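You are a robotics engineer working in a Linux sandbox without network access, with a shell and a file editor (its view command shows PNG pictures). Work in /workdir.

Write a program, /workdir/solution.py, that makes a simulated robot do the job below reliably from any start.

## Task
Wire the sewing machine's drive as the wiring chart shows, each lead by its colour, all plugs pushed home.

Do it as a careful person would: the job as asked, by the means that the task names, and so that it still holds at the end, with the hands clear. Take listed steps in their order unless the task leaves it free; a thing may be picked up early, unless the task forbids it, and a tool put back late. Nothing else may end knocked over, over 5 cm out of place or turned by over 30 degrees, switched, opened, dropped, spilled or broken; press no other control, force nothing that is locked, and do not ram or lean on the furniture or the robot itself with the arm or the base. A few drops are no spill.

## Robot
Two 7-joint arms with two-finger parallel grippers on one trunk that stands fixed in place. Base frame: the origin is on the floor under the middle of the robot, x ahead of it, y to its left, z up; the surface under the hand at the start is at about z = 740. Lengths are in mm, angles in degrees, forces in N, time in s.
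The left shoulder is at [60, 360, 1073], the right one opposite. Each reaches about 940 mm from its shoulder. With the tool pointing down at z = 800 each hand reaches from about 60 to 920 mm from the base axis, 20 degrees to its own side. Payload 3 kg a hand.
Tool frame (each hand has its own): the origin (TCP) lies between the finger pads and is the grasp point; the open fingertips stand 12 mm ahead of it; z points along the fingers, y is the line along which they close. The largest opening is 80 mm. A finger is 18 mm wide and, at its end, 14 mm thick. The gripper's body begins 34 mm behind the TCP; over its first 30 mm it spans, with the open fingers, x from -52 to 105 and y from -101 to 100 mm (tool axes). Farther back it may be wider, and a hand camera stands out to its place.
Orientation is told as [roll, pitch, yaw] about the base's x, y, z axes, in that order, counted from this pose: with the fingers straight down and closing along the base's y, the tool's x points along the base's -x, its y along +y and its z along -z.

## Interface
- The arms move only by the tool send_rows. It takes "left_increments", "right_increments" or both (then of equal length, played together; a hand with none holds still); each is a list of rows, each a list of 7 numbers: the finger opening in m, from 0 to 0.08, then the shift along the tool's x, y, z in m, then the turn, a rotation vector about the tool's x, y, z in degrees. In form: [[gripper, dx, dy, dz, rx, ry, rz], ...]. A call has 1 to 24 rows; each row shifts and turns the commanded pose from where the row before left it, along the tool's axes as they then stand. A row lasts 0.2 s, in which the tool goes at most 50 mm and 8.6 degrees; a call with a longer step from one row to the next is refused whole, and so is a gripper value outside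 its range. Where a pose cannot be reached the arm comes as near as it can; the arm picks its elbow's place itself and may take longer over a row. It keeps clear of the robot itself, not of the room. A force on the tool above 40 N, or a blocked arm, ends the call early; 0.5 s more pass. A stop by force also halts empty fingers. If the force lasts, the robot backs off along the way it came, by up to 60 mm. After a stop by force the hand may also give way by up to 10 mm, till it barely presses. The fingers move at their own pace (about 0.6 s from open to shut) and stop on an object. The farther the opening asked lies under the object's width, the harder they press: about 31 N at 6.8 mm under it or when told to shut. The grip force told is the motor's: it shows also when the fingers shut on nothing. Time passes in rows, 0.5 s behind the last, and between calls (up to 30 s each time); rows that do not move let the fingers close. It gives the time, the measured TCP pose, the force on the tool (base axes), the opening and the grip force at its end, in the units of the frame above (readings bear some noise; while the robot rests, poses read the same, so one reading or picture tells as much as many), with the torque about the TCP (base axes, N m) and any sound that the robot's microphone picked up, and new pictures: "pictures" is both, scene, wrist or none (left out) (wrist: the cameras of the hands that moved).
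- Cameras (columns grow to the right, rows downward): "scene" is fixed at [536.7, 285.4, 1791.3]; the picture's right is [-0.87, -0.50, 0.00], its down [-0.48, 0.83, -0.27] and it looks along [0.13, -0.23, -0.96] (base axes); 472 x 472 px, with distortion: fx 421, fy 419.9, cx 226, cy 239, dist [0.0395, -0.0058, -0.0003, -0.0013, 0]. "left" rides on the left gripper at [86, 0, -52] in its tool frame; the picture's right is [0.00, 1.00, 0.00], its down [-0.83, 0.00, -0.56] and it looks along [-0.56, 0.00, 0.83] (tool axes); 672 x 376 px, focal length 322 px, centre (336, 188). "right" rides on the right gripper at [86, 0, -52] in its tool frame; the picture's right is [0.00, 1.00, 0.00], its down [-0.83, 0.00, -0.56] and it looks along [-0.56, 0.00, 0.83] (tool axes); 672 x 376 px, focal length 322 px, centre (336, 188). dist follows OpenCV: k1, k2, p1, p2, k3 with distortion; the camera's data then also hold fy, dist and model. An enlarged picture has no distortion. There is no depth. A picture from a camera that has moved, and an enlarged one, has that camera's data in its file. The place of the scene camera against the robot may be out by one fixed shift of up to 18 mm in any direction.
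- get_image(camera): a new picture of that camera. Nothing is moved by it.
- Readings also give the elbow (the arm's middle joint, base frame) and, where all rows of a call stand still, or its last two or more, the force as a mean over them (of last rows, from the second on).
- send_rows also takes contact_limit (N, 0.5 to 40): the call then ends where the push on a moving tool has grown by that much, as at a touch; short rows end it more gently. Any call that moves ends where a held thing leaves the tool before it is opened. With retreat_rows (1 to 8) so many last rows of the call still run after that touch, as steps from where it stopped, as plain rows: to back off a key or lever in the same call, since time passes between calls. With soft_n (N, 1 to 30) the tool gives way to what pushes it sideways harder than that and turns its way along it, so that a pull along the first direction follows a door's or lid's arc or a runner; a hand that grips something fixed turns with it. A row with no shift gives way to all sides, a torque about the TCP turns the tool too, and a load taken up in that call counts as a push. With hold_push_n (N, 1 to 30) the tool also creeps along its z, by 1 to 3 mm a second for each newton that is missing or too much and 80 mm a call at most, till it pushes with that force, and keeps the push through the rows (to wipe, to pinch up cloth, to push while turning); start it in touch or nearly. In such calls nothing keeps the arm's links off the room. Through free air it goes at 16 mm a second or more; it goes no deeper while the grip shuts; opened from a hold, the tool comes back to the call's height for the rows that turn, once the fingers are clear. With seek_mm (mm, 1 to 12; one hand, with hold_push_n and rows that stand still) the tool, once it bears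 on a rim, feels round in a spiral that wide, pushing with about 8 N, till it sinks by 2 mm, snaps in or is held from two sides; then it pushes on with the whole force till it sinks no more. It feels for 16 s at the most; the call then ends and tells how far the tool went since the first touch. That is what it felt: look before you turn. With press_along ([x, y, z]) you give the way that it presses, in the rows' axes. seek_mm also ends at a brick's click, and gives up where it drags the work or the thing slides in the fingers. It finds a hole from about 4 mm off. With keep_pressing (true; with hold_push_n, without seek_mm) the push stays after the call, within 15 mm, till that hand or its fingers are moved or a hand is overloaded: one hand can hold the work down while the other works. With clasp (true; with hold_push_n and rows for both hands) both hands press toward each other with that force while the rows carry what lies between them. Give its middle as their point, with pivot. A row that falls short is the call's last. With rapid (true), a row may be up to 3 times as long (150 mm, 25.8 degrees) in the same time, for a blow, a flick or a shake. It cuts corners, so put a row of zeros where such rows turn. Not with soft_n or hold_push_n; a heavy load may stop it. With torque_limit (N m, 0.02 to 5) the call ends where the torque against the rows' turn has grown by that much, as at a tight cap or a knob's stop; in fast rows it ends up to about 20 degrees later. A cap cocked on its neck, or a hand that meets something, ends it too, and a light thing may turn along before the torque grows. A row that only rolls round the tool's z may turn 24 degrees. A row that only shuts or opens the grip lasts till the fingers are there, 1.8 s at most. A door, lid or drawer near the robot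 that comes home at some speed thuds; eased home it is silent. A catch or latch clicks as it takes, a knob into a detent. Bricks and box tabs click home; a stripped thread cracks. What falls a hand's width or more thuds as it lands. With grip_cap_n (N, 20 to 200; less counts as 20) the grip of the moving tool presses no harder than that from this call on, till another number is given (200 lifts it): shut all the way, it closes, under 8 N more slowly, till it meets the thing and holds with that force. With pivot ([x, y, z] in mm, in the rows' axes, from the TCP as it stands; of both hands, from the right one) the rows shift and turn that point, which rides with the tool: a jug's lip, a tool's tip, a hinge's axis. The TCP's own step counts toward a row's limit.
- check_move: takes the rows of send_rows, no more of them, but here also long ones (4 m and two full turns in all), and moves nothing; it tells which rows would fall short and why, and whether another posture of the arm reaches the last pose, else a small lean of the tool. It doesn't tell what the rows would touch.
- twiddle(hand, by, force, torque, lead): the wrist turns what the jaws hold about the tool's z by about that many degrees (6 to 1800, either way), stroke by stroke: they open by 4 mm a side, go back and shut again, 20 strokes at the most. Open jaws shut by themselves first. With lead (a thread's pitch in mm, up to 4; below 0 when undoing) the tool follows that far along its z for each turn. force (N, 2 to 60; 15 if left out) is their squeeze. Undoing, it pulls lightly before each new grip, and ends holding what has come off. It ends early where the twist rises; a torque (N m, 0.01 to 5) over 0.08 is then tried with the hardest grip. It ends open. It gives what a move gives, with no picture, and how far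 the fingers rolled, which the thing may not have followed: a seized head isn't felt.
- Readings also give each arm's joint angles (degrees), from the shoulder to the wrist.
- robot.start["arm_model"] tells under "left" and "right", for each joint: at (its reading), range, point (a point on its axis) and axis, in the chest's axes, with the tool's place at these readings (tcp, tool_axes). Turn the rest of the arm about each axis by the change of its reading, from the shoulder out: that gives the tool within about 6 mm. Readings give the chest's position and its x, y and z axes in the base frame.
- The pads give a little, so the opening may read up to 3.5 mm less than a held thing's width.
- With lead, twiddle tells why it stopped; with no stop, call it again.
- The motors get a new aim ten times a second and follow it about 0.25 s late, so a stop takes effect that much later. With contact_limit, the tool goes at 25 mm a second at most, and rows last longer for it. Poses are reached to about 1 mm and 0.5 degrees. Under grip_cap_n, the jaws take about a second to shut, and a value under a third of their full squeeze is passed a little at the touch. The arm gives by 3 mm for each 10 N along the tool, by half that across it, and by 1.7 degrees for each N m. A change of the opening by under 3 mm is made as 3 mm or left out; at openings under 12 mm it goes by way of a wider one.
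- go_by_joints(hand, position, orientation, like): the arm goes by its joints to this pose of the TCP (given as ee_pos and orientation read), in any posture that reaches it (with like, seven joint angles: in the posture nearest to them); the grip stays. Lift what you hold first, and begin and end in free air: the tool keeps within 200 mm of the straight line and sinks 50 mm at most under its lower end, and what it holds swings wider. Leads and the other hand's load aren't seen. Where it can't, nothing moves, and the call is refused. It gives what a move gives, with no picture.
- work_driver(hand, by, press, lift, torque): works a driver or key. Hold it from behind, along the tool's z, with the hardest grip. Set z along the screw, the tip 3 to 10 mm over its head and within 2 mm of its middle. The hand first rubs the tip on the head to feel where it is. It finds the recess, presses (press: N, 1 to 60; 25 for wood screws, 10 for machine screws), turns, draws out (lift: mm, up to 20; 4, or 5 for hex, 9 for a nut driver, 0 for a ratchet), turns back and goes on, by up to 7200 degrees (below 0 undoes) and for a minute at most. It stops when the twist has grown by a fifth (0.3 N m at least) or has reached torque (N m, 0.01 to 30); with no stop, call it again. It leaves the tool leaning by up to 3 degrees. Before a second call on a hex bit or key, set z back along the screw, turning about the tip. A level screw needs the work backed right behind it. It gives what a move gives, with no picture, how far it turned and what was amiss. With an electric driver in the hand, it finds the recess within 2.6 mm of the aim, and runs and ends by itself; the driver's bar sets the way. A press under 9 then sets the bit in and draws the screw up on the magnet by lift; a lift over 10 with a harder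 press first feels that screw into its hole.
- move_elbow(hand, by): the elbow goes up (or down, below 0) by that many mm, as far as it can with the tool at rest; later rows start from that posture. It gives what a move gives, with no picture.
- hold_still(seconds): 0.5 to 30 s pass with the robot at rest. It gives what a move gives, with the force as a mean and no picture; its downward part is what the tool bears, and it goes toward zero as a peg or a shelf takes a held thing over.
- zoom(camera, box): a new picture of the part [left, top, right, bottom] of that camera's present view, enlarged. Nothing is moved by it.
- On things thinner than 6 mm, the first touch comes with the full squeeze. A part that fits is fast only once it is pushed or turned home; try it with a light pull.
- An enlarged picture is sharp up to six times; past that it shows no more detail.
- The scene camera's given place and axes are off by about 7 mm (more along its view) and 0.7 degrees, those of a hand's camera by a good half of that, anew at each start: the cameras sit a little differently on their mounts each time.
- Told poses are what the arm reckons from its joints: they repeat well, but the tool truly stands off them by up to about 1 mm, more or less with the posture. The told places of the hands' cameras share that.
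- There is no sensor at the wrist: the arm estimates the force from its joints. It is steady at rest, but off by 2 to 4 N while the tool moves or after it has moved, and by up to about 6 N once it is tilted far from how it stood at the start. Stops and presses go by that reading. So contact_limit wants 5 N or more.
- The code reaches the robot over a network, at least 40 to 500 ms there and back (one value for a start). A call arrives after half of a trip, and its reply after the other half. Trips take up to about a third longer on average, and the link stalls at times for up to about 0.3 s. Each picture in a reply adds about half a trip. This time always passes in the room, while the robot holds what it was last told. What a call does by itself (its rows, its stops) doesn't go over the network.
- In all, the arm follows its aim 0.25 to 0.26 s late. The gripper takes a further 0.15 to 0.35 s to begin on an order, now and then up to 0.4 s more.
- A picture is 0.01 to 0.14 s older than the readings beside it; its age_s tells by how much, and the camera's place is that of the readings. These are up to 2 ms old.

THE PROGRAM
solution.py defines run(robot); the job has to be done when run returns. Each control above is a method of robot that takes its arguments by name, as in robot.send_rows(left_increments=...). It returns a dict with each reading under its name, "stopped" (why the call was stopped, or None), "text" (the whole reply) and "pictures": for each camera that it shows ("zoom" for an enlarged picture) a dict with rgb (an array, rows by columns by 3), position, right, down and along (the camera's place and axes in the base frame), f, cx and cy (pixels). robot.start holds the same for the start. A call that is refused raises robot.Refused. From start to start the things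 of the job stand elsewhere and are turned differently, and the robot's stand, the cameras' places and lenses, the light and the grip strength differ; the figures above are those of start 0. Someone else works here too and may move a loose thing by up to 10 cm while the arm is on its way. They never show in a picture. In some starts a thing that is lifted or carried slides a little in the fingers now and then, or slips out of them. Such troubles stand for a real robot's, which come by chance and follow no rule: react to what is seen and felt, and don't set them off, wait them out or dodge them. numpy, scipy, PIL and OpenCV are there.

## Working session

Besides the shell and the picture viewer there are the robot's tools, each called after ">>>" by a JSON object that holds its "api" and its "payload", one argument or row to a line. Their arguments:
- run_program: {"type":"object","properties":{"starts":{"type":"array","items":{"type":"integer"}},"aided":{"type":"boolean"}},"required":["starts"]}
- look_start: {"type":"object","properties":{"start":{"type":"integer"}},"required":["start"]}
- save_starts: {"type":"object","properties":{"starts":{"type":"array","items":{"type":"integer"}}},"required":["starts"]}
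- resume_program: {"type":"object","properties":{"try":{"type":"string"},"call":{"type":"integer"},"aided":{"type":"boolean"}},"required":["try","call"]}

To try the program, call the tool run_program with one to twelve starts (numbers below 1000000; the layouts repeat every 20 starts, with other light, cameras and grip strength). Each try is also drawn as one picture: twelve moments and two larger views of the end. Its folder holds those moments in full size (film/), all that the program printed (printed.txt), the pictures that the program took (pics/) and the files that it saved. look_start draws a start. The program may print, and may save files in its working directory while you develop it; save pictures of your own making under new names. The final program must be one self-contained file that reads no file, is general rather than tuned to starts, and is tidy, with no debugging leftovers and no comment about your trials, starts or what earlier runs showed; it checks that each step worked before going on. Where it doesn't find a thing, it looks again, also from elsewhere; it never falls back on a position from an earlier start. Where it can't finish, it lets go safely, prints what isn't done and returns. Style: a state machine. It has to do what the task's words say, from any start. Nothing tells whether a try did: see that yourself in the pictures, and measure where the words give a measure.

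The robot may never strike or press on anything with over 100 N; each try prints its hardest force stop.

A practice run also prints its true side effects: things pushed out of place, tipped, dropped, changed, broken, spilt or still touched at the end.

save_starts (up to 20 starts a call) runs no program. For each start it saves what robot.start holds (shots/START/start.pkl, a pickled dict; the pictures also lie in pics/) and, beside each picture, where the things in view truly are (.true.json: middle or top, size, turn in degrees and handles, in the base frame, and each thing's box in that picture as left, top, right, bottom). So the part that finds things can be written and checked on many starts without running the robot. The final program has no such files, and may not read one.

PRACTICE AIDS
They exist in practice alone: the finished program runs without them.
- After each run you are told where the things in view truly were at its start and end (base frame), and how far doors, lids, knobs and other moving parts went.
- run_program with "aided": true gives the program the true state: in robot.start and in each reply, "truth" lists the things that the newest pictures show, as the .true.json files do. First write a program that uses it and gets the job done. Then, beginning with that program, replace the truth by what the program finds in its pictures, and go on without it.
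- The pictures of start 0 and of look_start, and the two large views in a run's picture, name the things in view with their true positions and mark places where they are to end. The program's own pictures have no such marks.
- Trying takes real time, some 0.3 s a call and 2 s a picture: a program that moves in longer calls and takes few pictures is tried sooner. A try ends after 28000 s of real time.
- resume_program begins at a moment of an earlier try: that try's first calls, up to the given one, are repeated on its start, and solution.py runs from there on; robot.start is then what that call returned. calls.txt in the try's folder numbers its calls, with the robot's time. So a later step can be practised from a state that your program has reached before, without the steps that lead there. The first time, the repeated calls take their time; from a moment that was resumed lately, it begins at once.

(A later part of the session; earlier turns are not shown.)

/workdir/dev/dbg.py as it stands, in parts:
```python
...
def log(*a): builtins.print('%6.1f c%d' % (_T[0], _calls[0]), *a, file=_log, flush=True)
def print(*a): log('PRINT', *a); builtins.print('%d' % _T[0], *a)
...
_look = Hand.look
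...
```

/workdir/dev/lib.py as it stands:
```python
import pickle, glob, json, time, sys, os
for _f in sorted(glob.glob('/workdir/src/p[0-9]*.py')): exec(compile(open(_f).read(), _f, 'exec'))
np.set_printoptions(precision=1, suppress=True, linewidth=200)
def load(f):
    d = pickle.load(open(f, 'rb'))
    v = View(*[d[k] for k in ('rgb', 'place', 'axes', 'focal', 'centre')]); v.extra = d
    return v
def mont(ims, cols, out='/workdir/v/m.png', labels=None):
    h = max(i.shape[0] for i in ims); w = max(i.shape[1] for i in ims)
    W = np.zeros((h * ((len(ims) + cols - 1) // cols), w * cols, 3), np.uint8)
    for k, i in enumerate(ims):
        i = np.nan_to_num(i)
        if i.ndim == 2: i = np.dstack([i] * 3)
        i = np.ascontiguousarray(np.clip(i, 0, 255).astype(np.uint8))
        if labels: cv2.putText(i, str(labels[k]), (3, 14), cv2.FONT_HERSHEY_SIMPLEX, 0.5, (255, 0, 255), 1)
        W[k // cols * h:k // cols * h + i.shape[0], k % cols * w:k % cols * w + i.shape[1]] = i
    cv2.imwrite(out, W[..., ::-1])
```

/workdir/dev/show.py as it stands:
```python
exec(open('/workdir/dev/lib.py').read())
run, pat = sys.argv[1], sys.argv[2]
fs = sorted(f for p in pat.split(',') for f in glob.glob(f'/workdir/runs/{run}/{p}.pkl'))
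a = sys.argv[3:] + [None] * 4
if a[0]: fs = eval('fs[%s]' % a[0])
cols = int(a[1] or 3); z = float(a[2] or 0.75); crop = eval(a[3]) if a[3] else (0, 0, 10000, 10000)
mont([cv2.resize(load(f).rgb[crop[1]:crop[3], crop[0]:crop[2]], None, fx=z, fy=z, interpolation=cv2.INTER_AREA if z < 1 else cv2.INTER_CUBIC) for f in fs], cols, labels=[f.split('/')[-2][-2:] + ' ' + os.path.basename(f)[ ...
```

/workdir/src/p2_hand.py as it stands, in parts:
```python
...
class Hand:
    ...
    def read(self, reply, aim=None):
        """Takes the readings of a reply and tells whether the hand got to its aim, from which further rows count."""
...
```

>>> {"api": "run_program", "payload": {
  "starts": [0,1,2,3]
}}

```text
start 0: the program ran to its end; ended at 1482 s after 788 calls; force stops 1, the hardest at 94 N; side effects: none; picture: runs/016_start0/film.png
truly, at the start (base frame, mm): red lead middle [710.0, 291.0, 743.0]; red plug middle [697.0, 145.0, 749.0], turned -23.0 degrees; red plug middle [664.0, 159.0, 749.0], turned -23.0 degrees; yellow lead middle [574.0, 377.0, 744.0]; yellow plug middle [609.0, 234.0, 747.0], turned 8.0 degrees; yellow plug middle [573.0, 235.0, 747.0], turned 5.0 degrees; green lead middle [541.0, 336.0, 743.0]; green plug middle [532.0, 192.0, 747.0], turned -9.0 degrees; green plug middle [497.0, 199.0, 747.0], turned -9.0 degrees; blue lead middle [617.0, -113.0, 744.0]; blue plug middle [700.0, 0.0, 747.0], turned -24.0 degrees; blue plug middle [668.0, 28.0, 747.0], turned -28.0 degrees; black lead middle [601.0, -60.0, 744.0]; black plug middle [609.0, 80.0, 746.0], turned 6.0 degrees; black plug middle [573.0, 81.0, 746.0], turned 1.0 degrees; white lead middle [481.0, -168.0, 743.0]
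truly, at the end (base frame, mm): red lead middle [612.0, 258.0, 754.0]; red plug middle [732.0, 159.0, 774.0], turned -90.0 degrees; red plug middle [732.0, 355.0, 774.0], turned 90.0 degrees; yellow lead middle [600.0, 277.0, 751.0]; yellow plug middle [732.0, 296.0, 774.0], turned 89.0 degrees; yellow plug middle [728.0, 197.0, 774.0], turned 90.0 degrees; green lead middle [566.0, 117.0, 755.0]; green plug middle [583.0, 46.0, 751.0], turned -71.0 degrees; green plug middle [732.0, 119.0, 774.0], turned 91.0 degrees; blue lead middle [668.0, -74.0, 753.0]; blue plug middle [732.0, -96.0, 774.0], turned -91.0 degrees; blue plug middle [732.0, 41.0, 774.0], turned -89.0 degrees; black lead middle [609.0, -58.0, 753.0]; black plug middle [731.0, -197.0, 774.0], turned -91.0 degrees; black plug middle [731.0, 81.0, 774.0], turned -90.0 degrees; white lead middle [612.0, -143.0, 756.0]
286 rise: the left hand is held up at [630. 197. 980.]
639 rise: the left hand is held up at [718. 355. 816.]
642 rise: the left hand is held up at [715. 355. 856.]
646 rise: the left hand is held up at [713. 355. 896.]
649 rise: the left hand is held up at [710. 355. 936.]
652 rise: the left hand is held up at [707. 356. 976.]
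739 move_aside: the left hand is held up at [592. 180. 769.]
783 carry: the left hand is held up at [648. 386. 816.]
989 approach: the green plug is not where it was seen
1127 approach: the green plug is not where it was seen
1156 approach: the green plug is not where it was seen
END t=1482 vacant ['treadle'] tries 29 troubles 11

start 1: the program ran to its end; ended at 1482 s after 664 calls; force stops 0; side effects: none; picture: runs/016_start1/film.png
truly, at the start (base frame, mm): red lead middle [582.0, 222.0, 748.0]; red plug middle [653.0, 98.0, 749.0], turned 21.0 degrees; red plug middle [619.0, 85.0, 749.0], turned 21.0 degrees; yellow lead middle [586.0, 392.0, 743.0]; yellow plug middle [546.0, 254.0, 747.0], turned -23.0 degrees; yellow plug middle [513.0, 268.0, 747.0], turned -23.0 degrees; green lead middle [480.0, 262.0, 743.0]; green plug middle [548.0, 134.0, 747.0], turned 14.0 degrees; green plug middle [513.0, 125.0, 747.0], turned 14.0 degrees; blue lead middle [651.0, -171.0, 743.0]; blue plug middle [642.0, -27.0, 747.0], turned 11.0 degrees; blue plug middle [607.0, -34.0, 747.0], turned 11.0 degrees; black lead middle [549.0, -153.0, 743.0]; black plug middle [564.0, -12.0, 746.0], turned 1.0 degrees; black plug middle [528.0, -12.0, 746.0], turned 1.0 degrees; white lead middle [450.0, -227.0, 743.0]
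truly, at the end (base frame, mm): red lead middle [609.0, 297.0, 758.0]; red plug middle [682.0, 355.0, 774.0], turned 91.0 degrees; red plug middle [682.0, 159.0, 774.0], turned 89.0 degrees; yellow lead middle [598.0, 314.0, 752.0]; yellow plug middle [682.0, 295.0, 774.0], turned 90.0 degrees; yellow plug middle [682.0, 198.0, 774.0], turned 89.0 degrees; green lead middle [575.0, 290.0, 755.0]; green plug middle [682.0, 464.0, 774.0], turned 92.0 degrees; green plug middle [682.0, 120.0, 774.0], turned 89.0 degrees; blue lead middle [545.0, -36.0, 752.0]; blue plug middle [682.0, -97.0, 774.0], turned -91.0 degrees; blue plug middle [682.0, 41.0, 774.0], turned -89.0 degrees; black lead middle [598.0, -65.0, 767.0]; black plug middle [680.0, -198.0, 773.0], turned -92.0 degrees; black plug middle [681.0, 80.0, 774.0], turned -88.0 degrees; white lead middle [564.0, -146.0, 754.0]
451 take_back: the right hand is held up at [ 554. -102.  815.]
461 rise: the right hand is held up at [ 550. -102.  798.]
465 rise: the right hand is held up at [ 547. -102.  838.]
469 rise: the right hand is held up at [ 543. -102.  878.]
617 rise: the right hand is held up at [542. -91. 980.]
1325 move_aside: the right hand has no free way to [497.  41. 765.]
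END t=1481 vacant [] tries 21 troubles 6

start 2: the program ran to its end; ended at 898 s after 426 calls; force stops 0; side effects: none; picture: runs/016_start2/film.png
truly, at the start (base frame, mm): red lead middle [691.0, 337.0, 743.0]; red plug middle [681.0, 193.0, 749.0], turned -11.0 degrees; red plug middle [645.0, 200.0, 749.0], turned -11.0 degrees; yellow lead middle [527.0, 310.0, 743.0]; yellow plug middle [573.0, 182.0, 747.0], turned 2.0 degrees; yellow plug middle [544.0, 162.0, 747.0], turned 20.0 degrees; green lead middle [501.0, 427.0, 745.0]; green plug middle [515.0, 290.0, 747.0], turned -2.0 degrees; green plug middle [487.0, 278.0, 747.0], turned 1.0 degrees; blue lead middle [631.0, -158.0, 743.0]; blue plug middle [666.0, -18.0, 747.0], turned -7.0 degrees; blue plug middle [631.0, -14.0, 747.0], turned -7.0 degrees; black lead middle [573.0, -32.0, 743.0]; black plug middle [662.0, 79.0, 746.0], turned -28.0 degrees; black plug middle [631.0, 97.0, 746.0], turned -34.0 degrees; white lead middle [526.0, -119.0, 744.0]
truly, at the end (base frame, mm): red lead middle [600.0, 309.0, 753.0]; red plug middle [732.0, 405.0, 774.0], turned 90.0 degrees; red plug middle [732.0, 209.0, 774.0], turned 90.0 degrees; yellow lead middle [602.0, 254.0, 748.0]; yellow plug middle [709.0, 159.0, 747.0], turned 36.0 degrees; yellow plug middle [732.0, 247.0, 774.0], turned 92.0 degrees; green lead middle [625.0, 342.0, 759.0]; green plug middle [732.0, 515.0, 774.0], turned 90.0 degrees; green plug middle [732.0, 170.0, 774.0], turned 90.0 degrees; blue lead middle [599.0, 37.0, 756.0]; blue plug middle [732.0, -47.0, 774.0], turned -90.0 degrees; blue plug middle [732.0, 92.0, 774.0], turned -90.0 degrees; black lead middle [615.0, 56.0,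 747.0]; black plug middle [730.0, 117.0, 746.0], turned -36.0 degrees; black plug middle [730.0, 131.0, 773.0], turned -90.0 degrees; white lead middle [589.0, 52.0, 753.0]
624 move_aside: the left hand is held up at [576. 249. 778.]
632 rise: the left hand is held up at [576. 249. 798.]
636 rise: the left hand is held up at [572. 249. 838.]
897 look: the right hand has no free way to [683. 120. 946.]
897 look: the right hand has no free way to [683. 120. 946.]
897 look: the right hand has no free way to [683. 120. 946.]
897 look: the right hand has no free way to [683. 120. 946.]
897 look: the right hand has no free way to [683. 120. 946.]
897 look: the right hand has no free way to [683. 120. 946.]
897 look: the right hand has no free way to [683. 120. 946.]
897 look: the right hand has no free way to [683. 120. 946.]
897 look: the right hand has no free way to [683. 120. 946.]
897 look: the right hand has no free way to [683. 120. 946.]
897 look: the right hand has no free way to [683. 120. 946.]
897 look: the right hand has no free way to [683. 120. 946.]
897 look: the right hand has no free way to [683. 120. 946.]
897 look: the right hand has no free way to [683. 120. 946.]
897 look: the right hand has no free way to [683. 120. 946.]
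897 look: the right hand has no free way to [683. 120. 946.]
897 look: the right hand has no free way to [683. 120. 946.]
END t=897 vacant ['encoder', 'lifter', 'lamp'] tries 14 troubles 20

start 3: the program ran to its end; ended at 1270 s after 703 calls; force stops 0; side effects: drive white lead is still touched; picture: runs/016_start3/film.png
truly, at the start (base frame, mm): red lead middle [573.0, 408.0, 743.0]; red plug middle [606.0, 267.0, 749.0], turned 6.0 degrees; red plug middle [570.0, 264.0, 749.0], turned 6.0 degrees; yellow lead middle [505.0, 235.0, 743.0]; yellow plug middle [565.0, 104.0, 747.0], turned 17.0 degrees; yellow plug middle [531.0, 93.0, 747.0], turned 17.0 degrees; green lead middle [415.0, 423.0, 743.0]; green plug middle [437.0, 280.0, 747.0], turned 1.0 degrees; green plug middle [401.0, 279.0, 747.0], turned 1.0 degrees; blue lead middle [585.0, -205.0, 743.0]; blue plug middle [578.0, -59.0, 747.0], turned 19.0 degrees; blue plug middle [544.0, -70.0, 747.0], turned 19.0 degrees; black lead middle [451.0, -147.0, 744.0]; black plug middle [498.0, -8.0, 746.0], turned -14.0 degrees; black plug middle [465.0, -10.0, 746.0], turned -12.0 degrees; white lead middle [423.0, -38.0, 743.0]
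truly, at the end (base frame, mm): red lead middle [512.0, 280.0, 757.0]; red plug middle [632.0, 159.0, 774.0], turned 89.0 degrees; red plug middle [632.0, 355.0, 774.0], turned 90.0 degrees; yellow lead middle [553.0, 312.0, 755.0]; yellow plug middle [632.0, 295.0, 774.0], turned 91.0 degrees; yellow plug middle [632.0, 198.0, 774.0], turned 88.0 degrees; green lead middle [527.0, 292.0, 757.0]; green plug middle [628.0, 465.0, 773.0], turned 90.0 degrees; green plug middle [632.0, 120.0, 774.0], turned 89.0 degrees; blue lead middle [487.0, 20.0, 747.0]; blue plug middle [602.0, 64.0, 747.0], turned -41.0 degrees; blue plug middle [632.0, 41.0, 774.0], turned -88.0 degrees; black lead middle [540.0, -64.0, 804.0]; black plug middle [631.0, -198.0, 774.0], turned -90.0 degrees; black plug middle [629.0, 80.0, 774.0], turned -87.0 degrees; white lead middle [544.0, -108.0, 826.0]
486 take: the fingers met something at the black plug
497 rise: the right hand is held up at [524.  51. 977.]
583 take: the fingers met something at the red plug
853 take: the fingers met something at the green plug
951 take: the fingers met something at the green plug
985 carry: the left hand is held up at [465. 299. 813.]
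1001 rise: the left hand is held up at [463. 295. 981.]
1015 take: the fingers met something at the green plug
1159 rise: the left hand is held up at [597. 466. 816.]
1162 rise: the left hand is held up at [596. 466. 856.]
1165 rise: the left hand is held up at [593. 466. 896.]
1167 rise: the left hand is held up at [591. 466. 936.]
1170 rise: the left hand is held up at [589. 466. 976.]
1252 rise: the right hand is held up at [486.  -9. 837.]
1257 rise: the right hand is held up at [489.  -9. 847.]
1259 rise: the right hand is held up at [488.  -9. 852.]
1262 rise: the right hand is held up at [491. -10. 860.]
1265 rise: the right hand is held up at [492. -10. 867.]
1267 rise: the right hand is held up at [492. -10. 869.]
1270 rise: the right hand is held up at [494. -11. 871.]
END t=1270 vacant ['panel'] tries 25 troubles 20
```

```bash
cd /workdir; python dev/s.py '016_start[01]' | sed -E 's/the (left|right) hand is held up at \[[^]]*\]/HELD/g' | cut -c1-260
```

```text
== 016_start0
F 746 Y 100
20 c14 blue d77 y-74 62°  sk-15 op31 c2.3 None |w16.5 |to d218 y9 62° c3.0
62 c34 blue d40 y-96 59°  sk-38 op47 c2.9 None |w16.2 |to d95 y-72 44° c1.3
123 c69 red d81 y59 -110° BODY sk128 ln10 op60 c7.0 None |w17.6 |to d134 y52 85° c4.3
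159 c89 red d48 y45 -109° BODY sk128 ln10 op60 c7.4 None |w17.8 |to d157 y-82 116° c14.5
201 c109 yellow d173 y136 -85°  op23 c1.8 1 |w16.2 |h9.8 |E n1 2. |P n4 9.7 |behind -45.4(-0.4,3.7) !!c149 rise: HELD |gaps {'1': 2.0}
289 c153 yellow d138 y135 -74°  sk8 op29 c1.3 encoder |w16.5 |h9.7 |E n1 7.7 |P n1 12.9 snap
351 c186 blue d214 y18 95°  sk8 op29 c0.9 5 |w16.5 |h9.3 |E n1 3.7 |P n2 13. snap
413 c217 black d130 y-13 90°  sk15 op27 c2.2 lifter |w11.9 |h10.1 |E n1 3. |P n2 9.6 snap
481 c248 blue d48 y-23 80° BODY sk-98 ln10 op66 c12.8 None |w40.5 dz1.9 |to d92 y-22 -18° c1.7
515 c268 blue d78 y-29 88°  sk-45 op47 c6.7 panel |w16.2 |h19.7 |E n1 7.6 |P n1 12.9 snap
579 c300 red d148 y17 -109°  op24 c0.4 power |w17.3 |h12.3 |E n1 4.7 |P n3 13.9(0.2,-3.5) snap !!c329 rise: HELD !!c332 rise: HELD !!c335 rise: HELD !!c338 rise: HELD !!c341 rise: HELD
655 c343 green d249 y96 -90°  op23 c1.9 3 |w16.2 |h9.4 |E n1 7.6 |P n2 13.1 snap
721 c375 green d151 y71 -92°  sk15 op43 c2.3 treadle <c383 limit at 94> |w17.6 dz6.1 !!c386 move_aside: HELD
753 c393 green d142 y55 -85°  sk15 op35 c2.3 treadle |w16.2 dz1.6 !!c407 carry: HELD
802 c416 red d73 y143 -112° BODY sk158 op36 c6.2 None |w17.0 |to d160 y174 113° c2.6
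841 c436 red d119 y215 -42°  sk-22 op36 c5.3 2 |w17.0 |h16.0 |E n1 4.4 |P n3 13.7 snap
915 c471 black d183 y-11 82°  sk8 op23 c0.8 4 |w11.6 |h8.4 |E n1 3.3 |P n2 9.5 snap
982 c507 green d141 y249 42°  sk30 op35 c3.0 treadle !!c511 approach: the green plug is not where it was seen
1004 c519 green d138 y247 42°  sk-30 op39 c3.1 treadle |w13.5 dz1.1 |to d166 y271 42° c0.7
1046 c543 green d165 y268 60°  sk8 op39 c2.0 treadle |w14.0 |to d146 y275 60° c1.0
1083 c565 green d144 y270 55°  op25 c0.4 treadle |w13.5 |to d174 y277 55° c0.5
1121 c589 green d177 y271 66°  op25 c0.4 treadle !!c593 approach: the green plug is not where it was seen
1149 c606 green d176 y271 67°  sk22 op35 c1.9 treadle !!c610 approach: the green plug is not where it was seen
1174 c620 green d177 y271 67°  sk45 op51 c3.4 treadle |w13.5 |to d206 y277 67° c0.6 <c647 thud>
1224 c650 white d247 y-126 68°  op25 RUN34 c5.0 6 |w2.7 dz2.9 |to d219 y-58 52° c4.0
1265 c671 white d194 y-40 45°  op19 c0.7 6 |w11.6 dz3.7 |h8.9 |E n1 3.7 |P n1 9.5 snap
1322 c701 white d184 y-86 78°  sk-8 op21 RUN34 c6.0 lamp |w11.3 |h18.1 |E n1 4.7 |P n1 9.5 snap
1393 c736 green d161 y-72 -64°  op25 c0.4 treadle |w14.0 |to d191 y-64 -64° c0.7
1437 c763 green d182 y-70 -75°  op25 c0.4 treadle |w14.0 |to d165 y-47 -75° c0.6 |gaps {'1': 2.5, 'encoder': -2.0, 'power': -2.5, '3': -0.5, '2': -2.0} |gaps {'5': -1.0, 'lifter': 0.5, 'panel': -1.5, '4': 0.0, '6': -2.5, 'lamp': -2.0}
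== 016_start1
F 695 Y 101
24 c14 blue d88 y-136 102°  sk-45 op39 c5.4 None |w16.2 |to d129 y-204 102° c4.6
68 c34 blue d54 y-131 90° BODY sk-68 ln10 op60 c8.4 None |w30.4 |to d92 y-162 22° c2.2
136 c67 red d76 y-15 -70° BODY sk52 ln10 op54 c5.7 None |w30.2 |to d218 y-58 -17° c2.5
182 c87 red d44 y-3 -67°  sk45 ln26 op52 c5.4 None |w16.8 |to d94 y4 -52° c3.1
222 c107 red d220 y-59 -102°  sk15 op32 c1.4 2 |w16.8 |h10.0 |E n1 4.3 |P n2 13.2 snap
295 c138 red d79 y-16 -72°  sk45 ln26 op52 c5.5 power |w16.8 |h16.9 |E n1 7.1 |P n2 13.9(-0.6,-1.3) snap
379 c173 blue d133 y-192 97°  op25 c0.4 5 |w17.4 |h16.2 |E n3 0.5(8.1,2.6) !!c204 take_back: HELD !!c210 rise: HELD !!c213 rise: HELD !!c216 rise: HELD
480 c223 blue d55 y-150 86° BODY sk-68 ln10 op60 c7.3 None |w16.2 |to d92 y-165 26° c3.7
520 c242 blue d151 y-178 95°  op51 c3.0 5 |w16.5 |h14.6 |E n3 0.7 !!c283 rise: HELD
621 c286 blue d153 y-168 86°  op43 c1.0 5 |w17.4 |h11.7 |E n1 5.5 |P n3 13.3(-1.,-1.3) snap
696 c318 blue d32 y-145 32°  sk-15 op35 c1.4 panel |w16.2 |h13.3 |E n1 4.2 |P n2 13.1 snap
773 c352 green d182 y25 -75°  op25 c3.2 3 |w16.2 |h10.1 |E n1 7.7 |P n1 12.9 snap
841 c383 green d67 y40 -45°  sk30 op35 c3.5 treadle |w16.2 dz3.4 |h13.5 |E n2 9.2(-1.2,1.4) |P n2 13.6 snap
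931 c419 black d153 y-28 112°  op19 c0.3 4 |w11.9 |h9.4 |E n1 3.9 |P n1 9.4 snap
995 c449 white d235 y-180 80°  sk-8 op19 RUN34 c5.8 6 |w11.6 |h11.1 |E n1 2.7 |P n2 10.2 snap
1074 c483 white d171 y-196 -15°  op39 c1.9 lamp |w11.3 dz3.1 |h9.5 |E n1 3.4 |P n1 9.4 snap
1145 c514 yellow d165 y179 -106°  op29 RUN22 c6.6 1 |w15.7 dz3.3 |h21.5 |E n1 5. |P n1 13.2 snap
1215 c546 yellow d142 y130 -155°  op25 c1.0 encoder |w16.2 !!1246.3 c562 REFUSED go_by_joints it found no way there; nothing moved !!1249.5 c564 REFUSED go_by_joints it found no way there; nothing moved |h9.6 |E n1 6.5 |P n1 12.9 snap
1302 c587 black d161 y-78 -133°  op47 c2.8 lifter |w5.2 SHORT !!c598 move_aside: the right hand has no free way to [497. 41. 765.]
1348 c607 black d37 y24 9° CORD sk-15 op18 c11.6 None |w2.6 |to d125 y1 29° c1.9
1388 c626 black d86 y23 23°  op19 c0.3 lifter |w11.6 |h10.0 |E n1 3.2 |P n3 11.6(-0.6,-2.) snap |gaps {'5': 0.0, 'panel': -1.0, '4': 1.0, '6': 1.0, 'lamp': 0.0, 'lifter': 1.5} |gaps {'2': -1.0, 'power': -1.0, '3': -0.5, 'treadle': 0.5, '1': -1.0, 'encoder': -1
```

```bash
cd /workdir; cat > dev/l.sh <<'EOF'
#!/bin/bash
awk -v a=$2 -v b=$3 '{n=substr($2,2)+0; if (n>=a && n<=b) print}' /workdir/runs/$1/log.txt | grep -v -E "plugs |pic " | sed -E "$( [ -z "$4" ] && echo 's/J \[[^]]*\]//;') s/ +/ /g; s/\{'contact_limit': ([0-9]+)\}/L\1/; s/, / /g; s/send //; s/stopped in row/row/; s/\((left|right)\)//; s/^ ?[0-9.]+ //" | cut -c1-220
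EOF
chmod +x dev/l.sh; dev/l.sh 016_start0 126 150; dev/l.sh 016_start0 322 336 j;  dev/l.sh 016_start0 377 387
```

```text
c126 l L10 [694.5 197.8 804.2] [0.0 -30.0 -0.1] F [-2.4 0.6 2.6] w 16.2 31.6 
c128 l L10 [697.9 197.4 790.8] [-0.1 -30.0 -0.1] F [-1.6 0.4 2.5] w 16.2 30.9 
c128 STATE touch_face left
c129 l L5 [709.0 197.6 790.6] [-0.1 -30.0 -0.1] F [-1.9 0.8 1.5] w 16.2 31.2 row 14 : touch
c130 l [706.0 197.5 790.3] [-0.1 -30.0 -0.1] F [-0.7 1.8 1.0] w 16.2 30.9 
c131 l [706.4 197.8 782.4] [-0.1 -30.0 -0.1] F [-0.9 2.2 0.4] w 16.2 31.2 
c131 NOTE face hold 9.8 enter
c131 STATE enter left
c132 l L8 [711.0 197.3 782.4] [0.0 -30.0 -0.1] F [-1.7 1.9 -0.8] w 16.2 31.4 row 10 : touch
c132 NOTE enter n1 [ 2. -0.2 -0. ] 
c132 STATE push_home left
c133 l L16 [715.5 197.8 782.6] [0.0 -29.7 -0.1] F [-3.6 1.5 -0.4] w 16.2 31.4 row 16 : touch
c134 l L22 [716.7 197.6 782.6] [-0.1 -29.6 0.0] F [-2.7 1.3 -0.6] w 16.2 31.0 row 15 : touch
c135 l L27 [717.8 197.3 782.9] [0.1 -29.5 -0.1] F [-3.1 0.5 1.1] w 16.2 31.5 row 17 : touch
c136 l L32 [718.7 197.6 782.8] [0.1 -29.0 0.0] F [-5.2 -0.3 3.0] w 16.2 31.1 row 21 : touch
c136 NOTE push_home n4 [9.7 0.1 0.4] 
c136 STATE let_go left
c137 l [718.7 197.6 782.7] [0.1 -28.9 -0.1] F [-2.1 0.6 0.1] w 23.2 0.1 
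c137 STATE push_from_behind left
c139 l L10 [692.7 197.4 778.6] [0.1 -28.9 -0.1] F [0.9 0.9 1.3] w 23.2 0.0 
c140 l [692.8 197.3 778.6] [0.1 -28.9 -0.1] F [1.0 0.9 1.3] w 8.4 0.0 
c141 l L5 [698.8 197.4 778.5] [0.1 -28.9 0.0] F [-0.6 2.1 1.0] w 8.6 1.1 row 14 : touch
c142 l L22 [699.0 197.3 778.3] [0.2 -28.5 0.0] F [-5.6 2.7 2.1] w 8.9 1.4 row 15 : touch
c143 l L32 [699.4 197.5 777.8] [0.4 -28.7 0.0] F [-6.7 2.7 2.9] w 8.1 18.1 row 20 : touch
c144 l [699.4 197.1 777.7] [0.4 -28.6 0.0] F [-1.9 1.6 1.3] w 19.7 0.1 
c144 NOTE behind [-45.4 -0.4 3.7] 
c144 STATE rise left
c146 l L10 [698.2 197.3 819.0] [-0.1 -28.9 0.3] F [-2.2 1.9 1.3] w 19.7 0.0 
c148 l L10 [630.1 196.4 980.5] [0.0 -28.9 0.2] F [-0.4 0.9 1.6] w 19.7 0.1 
c149 l L7 [630.3 196.8 980.4] [-0.1 -28.9 0.3] F [-0.5 1.3 1.8] w 19.7 0.0 
c149 PRINT rise: the left hand is held up at [630. 197. 980.]
c149 STATE recover left
c149 STATE look left
c149 grasp -> check cpu 0.0
c149 STATE check left
c150 go_b l [622.6 250.7 1030.3] [-0.2 20.7 -0.2] F [-0.9 0.6 1.0] w 19.7 0.1 
c322 l L8 [711.2 354.9 780.0] [0.0 -29.8 0.2] F [-1.4 0.1 -0.8] w 17.3 30.5 J [ 1 42 0 120 4 -11 -3] row 14 : touch
c322 NOTE enter n1 [ 4.7 -0.2 -0.3] 
c322 STATE push_home left
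c323 l L16 [713.6 354.9 779.1] [0.0 -29.8 0.1] F [-1.6 0.0 -3.3] w 17.3 30.9 J [ 1 42 0 119 4 -11 -3] row 14 : touch
c324 l L22 [715.6 354.8 778.2] [0.2 -29.5 0.1] F [-3.1 0.1 -2.5] w 17.3 31.0 J [ 2 42 0 119 4 -10 -3] row 17 : touch
c325 l L27 [720.4 355.3 776.8] [0.0 -29.6 0.1] F [-4.7 0.0 -0.2] w 17.0 31.5 J [ 1 43 0 118 4 -10 -3] heard: snap|row 22 : touch
c325 NOTE push_home n3 [13.9 0.2 -3.5] snap
c325 STATE let_go left
c326 l [720.6 355.0 776.0] [0.0 -29.6 0.1] F [-2.4 -0.1 2.0] w 24.0 0.0 J [ 1 43 0 117 4 -10 -3] 
c326 STATE rise left
c328 l L10 [717.8 355.0 815.9] [0.0 -29.6 0.1] F [-0.9 -0.6 2.1] w 24.0 0.1 J [ 1 37 0 120 4 -7 -3] 
c329 l L7 [718.0 355.0 816.2] [0.0 -29.6 0.1] F [-0.7 -0.8 2.3] w 24.0 0.1 J [ 1 37 0 120 4 -7 -3] 
c329 PRINT rise: the left hand is held up at [718. 355. 816.]
c329 STATE recover left
c329 STATE rise left
c331 l L10 [715.4 354.7 855.9] [0.0 -29.7 0.1] F [-1.6 0.8 1.1] w 24.0 0.1 J [ 2 31 -1 123 4 -4 -3] 
c332 l L7 [715.3 355.1 855.8] [0.0 -29.6 0.1] F [-1.5 1.2 1.4] w 24.0 0.0 J [ 2 31 -1 123 4 -4 -3] 
c332 PRINT rise: the left hand is held up at [715. 355. 856.]
c332 STATE recover left
c332 STATE rise left
c334 l L10 [713.1 355.0 895.6] [0.0 -29.6 0.1] F [-1.9 0.3 1.4] w 24.0 0.0 J [ 3 26 -2 124 4 0 -2] 
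c335 l L7 [713.1 355.0 895.5] [0.0 -29.6 0.1] F [-2.0 0.2 1.4] w 24.0 0.0 J [ 3 26 -2 124 4 0 -2] 
c335 PRINT rise: the left hand is held up at [713. 355. 896.]
c335 STATE recover left
c335 STATE rise left
c377 go_b l [593.1 180.8 865.1] [0.1 -29.8 -77.1] F [-1.0 0.0 2.3] w 23.2 0.0 
c378 l [592.5 179.9 815.0] [0.0 -29.9 -77.1] F [-3.6 -1.5 2.8] w 43.2 0.1 
c379 STATE take left
c381 l L10 [591.8 179.8 800.2] [0.0 -29.8 -77.1] F [-1.2 0.0 1.1] w 43.2 0.0 
c382 l L8 [593.3 179.7 759.0] [-0.1 -29.8 -77.0] F [-3.2 -1.1 2.9] w 43.2 0.1 row 15 : touch
c383 l [592.5 181.2 761.5] [0.3 -29.9 -77.1] F [-2.6 0.9 5.5] w 17.6 0.0 row 1 : the force on the tool passed its limit at 94 N 
c383 NOTE took w 17.6 dz 6.1 move_aside
c383 STATE move_aside left
c385 l L10 [592.1 180.3 769.0] [-0.1 -30.1 -76.8] F [-1.8 -0.5 0.3] w 0.0 24.2 
c386 l L7 [592.1 180.3 769.1] [-0.1 -30.1 -76.9] F [-1.8 -0.5 0.4] w 0.0 24.2 
c386 PRINT move_aside: the left hand is held up at [592. 180. 769.]
c386 STATE recover left
c387 l [592.2 180.3 769.1] [-0.1 -30.1 -76.9] F [-1.8 -0.5 0.4] w 10.0 0.0 
c387 STATE rise left
```

```bash
cd /workdir; cat > solution.py <<'EOF'
import numpy as np
from scipy.spatial.transform import Rotation as Rot
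def run(robot):
    H='left'
    r=robot.start
    A=Rot.from_euler('xyz', r[H+'_orientation'], degrees=True).as_matrix() @ np.diag([-1.,1,-1])
    def go(tag,v,n,g=0,**o):
        r=robot.send_rows(**{H+'_increments':[[g,*(np.array(v)@A/n/1000),0,0,0]]*n},**o)
        snap='snap' in r['text'].partition('heard')[2]
        print(tag,r[H+'_ee_pos'],r[H+'_orientation'],r[H+'_ft_force'],r[H+'_ft_torque'],r[H+'_grip_width'],'SNAP'*snap,(r['stopped'] or '')[:60], [l for l in r['text'].split('\n') if 'went since' in l])
        return snap
    ax=(np.array([1.,0,0])@A).tolist()
    if go('hold28',[0,0,0],12,hold_push_n=28,press_along=ax): return
    go('relax',[9,0,0],22,contact_limit=2)
    if go('seek',[0,0,0],6,hold_push_n=28,press_along=ax,seek_mm=2): return
    go('relax',[9,0,0],22,contact_limit=2)
    for off in ([0,0,1.5],[0,0,-1.5],[0,1.5,0],[0,-1.5,0]):
        go('off',off,1)
        if go(str(off),[14,0,0],24,contact_limit=25): return
        go('back',-np.array(off),1)
EOF
python dev/show.py 016_start0 '*_approach' '0:40' 1 1 >/dev/null; grep -B3 "c379 STATE take" runs/016_start0/log.txt | grep pic;  grep "c375 .*pic" runs/016_start0/log.txt
```

```text
 729.1 c379     pic 036_approach
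 721.2 c375     pic 035_look
```

>>> {"api": "resume_program", "payload": {
  "try": "016_start0",
  "call": 136
}}

```text
start 0: the program ran to its end; ended at 285 s after 6 calls; force stops 0; side effects: drive yellow lead b is still touched; picture: runs/017_start0/film.png
truly, at the start (base frame, mm): red lead middle [710.0, 291.0, 743.0]; red plug middle [697.0, 145.0, 749.0], turned -23.0 degrees; red plug middle [664.0, 159.0, 749.0], turned -23.0 degrees; yellow lead middle [574.0, 377.0, 744.0]; yellow plug middle [609.0, 234.0, 747.0], turned 8.0 degrees; yellow plug middle [573.0, 235.0, 747.0], turned 5.0 degrees; green lead middle [541.0, 336.0, 743.0]; green plug middle [532.0, 192.0, 747.0], turned -9.0 degrees; green plug middle [497.0, 199.0, 747.0], turned -9.0 degrees; blue lead middle [617.0, -113.0, 744.0]; blue plug middle [700.0, 0.0, 747.0], turned -24.0 degrees; blue plug middle [668.0, 28.0, 747.0], turned -28.0 degrees; black lead middle [601.0, -60.0, 744.0]; black plug middle [609.0, 80.0, 746.0], turned 6.0 degrees; black plug middle [573.0, 81.0, 746.0], turned 1.0 degrees; white lead middle [481.0, -168.0, 743.0]
truly, at the end (base frame, mm): red lead middle [649.0, 191.0, 746.0]; red plug middle [578.0, 40.0, 749.0], turned -2.0 degrees; red plug middle [606.0, 118.0, 749.0], turned -14.0 degrees; yellow lead middle [561.0, 253.0, 753.0]; yellow plug middle [608.0, 234.0, 747.0], turned 11.0 degrees; yellow plug middle [732.0, 198.0, 774.0], turned 90.0 degrees; green lead middle [544.0, 333.0, 743.0]; green plug middle [531.0, 187.0, 747.0], turned -10.0 degrees; green plug middle [497.0, 199.0, 747.0], turned -9.0 degrees; blue lead middle [559.0, -47.0, 744.0]; blue plug middle [669.0, 46.0, 747.0], turned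 -27.0 degrees; blue plug middle [531.0, 120.0, 747.0], turned 5.0 degrees; black lead middle [567.0, -51.0, 744.0]; black plug middle [615.0, 86.0, 746.0], turned 1.0 degrees; black plug middle [569.0, 87.0, 747.0], turned -19.0 degrees; white lead middle [476.0, -165.0, 743.0]
hold28 [719.1, 197.2, 783.1] [0.2, -28.5, 0.0] [-26.0, 2.6, 8.0] [-0.01, -0.17, 0.24] 16.2   []
relax [719.0, 197.2, 783.0] [0.2, -28.9, 0.0] [-6.6, 1.7, 2.6] [-0.22, -0.3, 0.22] 16.2  stopped in row 2 (left hand): the force on the tool changed  []
seek [719.5, 197.4, 784.2] [0.5, -28.6, 0.0] [-8.5, 5.5, -3.5] [-0.14, -0.09, 0.09] 16.2   ['the left tool went since the first touch: [0.6, -0.1, 1.3]']
relax [719.5, 197.4, 784.2] [0.3, -28.6, 0.3] [-2.7, 0.9, -0.4] [-0.14, -0.34, 0.0] 16.2  stopped in row 2 (left hand): the force on the tool changed  []
off [719.5, 197.4, 784.2] [0.3, -28.5, 0.3] [-1.6, 1.0, -2.5] [-0.14, -0.32, 0.0] 16.2   []
[0, 0, 1.5] [723.5, 197.3, 784.7] [0.5, -27.8, 0.1] [-3.2, 2.0, -1.6] [-0.21, -0.22, 0.0] 16.2 SNAP stopped in row 23 (left hand): the force on the tool changed []
```

```bash
cd /workdir; python dev/s.py '016_start[23]' | sed -E 's/the (left|right) hand is held up at \[[^]]*\]/HELD/g; s/( !!c[0-9]+ rise: HELD)+/ rHELD/; s/(!!c[0-9]+ look: the right hand has no free way.{20}).*/\1/' | cut -c1-200; ls runs/016_start3/film; python - <<'EOF'
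exec(open('/workdir/dev/lib.py').read())
import cv2
a=[load('/workdir/runs/016_start0/%s.pkl'%n).rgb for n in ('035_look','036_approach')]
fs=sorted(glob.glob('/workdir/runs/016_start3/*_look.pkl'))[-1:]+sorted(glob.glob('/workdir/runs/016_start3/*_approach.pkl'))[-1:]
mont(a+[load(f).rgb for f in fs],2)
EOF
```

```text
== 016_start2
F 744 Y 150
52 c28 red d100 y51 -102°  sk45 op44 c4.3 None |w16.8 |to d133 y90 -87° c2.0
91 c48 red d65 y51 -81°  sk45 op52 c3.4 None |w17.0 |to d104 y11 -36° c5.7
131 c68 red d94 y0 -73°  sk15 op32 c1.5 power |w16.7 |h8.6 |E n1 6.7 |P n2 13.1 snap
204 c100 red d161 y116 -72°  op52 c2.3 2 |w16.8 |h9.5 |E n1 7.6 |P n1 13.3 snap
273 c132 blue d115 y-165 83°  op25 RUN22 c3.4 5 |w16.3 |h8.5 |E n1 4.8 |P n2 13.1 snap
346 c166 blue d67 y-162 19°  op25 c0.4 panel |w16.3 |h10.2 |E n1 6.7 |P n1 13.3 snap
414 c199 black d114 y-52 52°  sk15 op27 c2.4 None |w11.8 dz3.7 |to d176 y-58 52° c1.6
453 c218 yellow d207 y1 -68°  sk22 op35 c1.9 1 |w16.4 |h10.6 |E n1 7.2 |P n1 12.9 snap
519 c249 green d258 y129 -78°  op25 c0.4 3 |w16.3 |h9.5 |E n1 7.3 |P n2 12.9 snap
591 c281 green d152 y128 -26°  op43 c1.4 treadle |w19.4 !!c295 move_aside: HELD rHELD
648 c311 green d158 y98 -22°  op23 c2.0 treadle |w16.2 dz3.5 |h10.7 |E n1 7.8 |P n1 13. snap
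721 c343 black d169 y-45 60°  sk22 op31 c1.8 4 |w11.8 |h9.3 |E n1 2.8 |P n3 10.1 snap
789 c375 white d248 y-130 90°  sk-8 op21 RUN22 c3.6 6 |w3.4 |to d159 y-139 90° c7.5
834 c396 white d210 y-96 92°  op19 c2.6 6 |w11.8 dz2.4 |h6.5 |E n1 4. |P n1 9.8 snap !!c426 look: the right hand has no free way to [683. 120. 946.]
== 016_start3
F 645 Y 100
19 c14 blue d99 y-173 110°  sk-45 op51 c4.5 None |w16.0 |to d133 y-212 80° c2.8
53 c34 blue d64 y-160 99° BODY sk-60 op66 c6.8 None |w16.3 |to d94 y-114 39° c4.0 <c51 thud>
110 c67 red d77 y165 -88°  sk45 op48 c3.5 None |w16.7 |to d133 y189 -88° c2.6
143 c87 red d42 y171 -66°  sk45 op52 c4.1 None |w16.6 SHORT |to d222 y101 -36° c3.8
182 c110 yellow d116 y-6 -77°  ln26 op23 c4.2 1 |w16.2 |h8.9 |E n1 7.8 |P n1 13. snap
238 c141 yellow d82 y5 -72°  sk45 ln26 op51 c5.4 encoder |w16.0 |h21.5 |E n1 8.1 |P n1 13.2 snap
298 c173 blue d134 y-121 90°  op29 RUN22 c4.2 5 |w16.1 dz3.1 |h11.6 |E n1 7.4 |P n1 12.9 snap
356 c206 black d181 y-104 72°  op19 c1.3 4 |w11.0 dz3.2 |h10.5 |E n1 4.7 |P n2 8.7 snap
416 c238 white d227 y32 86°  op19 c0.3 6 |w11.5 |h7.2 |E n1 4.2 |P n1 9.6 snap
473 c268 black d95 y-43 95°  sk-45 op47 c4.8 lifter !!c275 take: the fingers met something at the black plug rHELD
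499 c282 white d191 y33 92°  op19 c0.3 lamp |w11.8 |h7.0 |E n1 4.9 |P n1 9.5 snap
573 c315 red d207 y85 -55°  sk8 op28 c0.9 2 !!c322 take: the fingers met something at the red plug
596 c329 red d207 y85 -53°  sk30 op40 c2.3 2 |w16.8 |h15.1 |E n1 7.1 |P n2 13.1 snap
661 c364 red d130 y127 -62°  op32 c3.8 power |w16.6 dz3.0 |h11.6 |E n2 7.8 |P n3 14.8 snap
735 c401 black d90 y-28 117° BODY sk-150 op36 c5.3 None |w11.9 |to d167 y-50 -108° c2.9
773 c422 black d166 y-44 119°  op19 c0.5 lifter |w11.8 !!802.0 c436 REFUSED go_by_joints it found no way there; nothing moved !!804.1 c438 REFUSED go_by_joints it found no way there; nothing moved |h1
843 c458 green d236 y173 -88°  sk8 op51 c3.4 3 !!c465 take: the fingers met something at the green plug
867 c472 green d236 y173 -88°  op29 RUN22 c3.9 3 |w15.8 dz3.2 |h18.4 |E n1 6.2 |P n2 13.3 snap
939 c511 green d217 y151 -92°  sk-8 op47 c2.9 treadle !!c517 take: the fingers met something at the green plug
964 c523 green d209 y145 13°  sk-8 op29 c1.6 treadle |w16.3 !!c538 carry: HELD rHELD
1004 c549 green d155 y200 8°  op23 c1.2 treadle !!c555 take: the fingers met something at the green plug
1028 c562 green d154 y200 8°  sk22 op35 c3.5 treadle |w16.0 dz3.3 |h12.8 |E n2 5.(-1.,-6.) |P n4 7.(-1.1,-6.1) |behind -45.7(-0.2,4.6) |gaps {'1': -0.5, 'encoder': -1.0, '2': 0.0, 'power': -1.0, '3': 
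1222 c666 blue d22 y4 79° CORD sk-45 op48 c18.9 None |w1.0 |to d162 y-108 24° c3.0 rHELD
00_0s.png
01_50s.png
02_99s.png
03_149s.png
04_214s.png
05_296s.png
06_416s.png
07_594s.png
08_822s.png
09_961s.png
10_1140s.png
11_1270s.png
```

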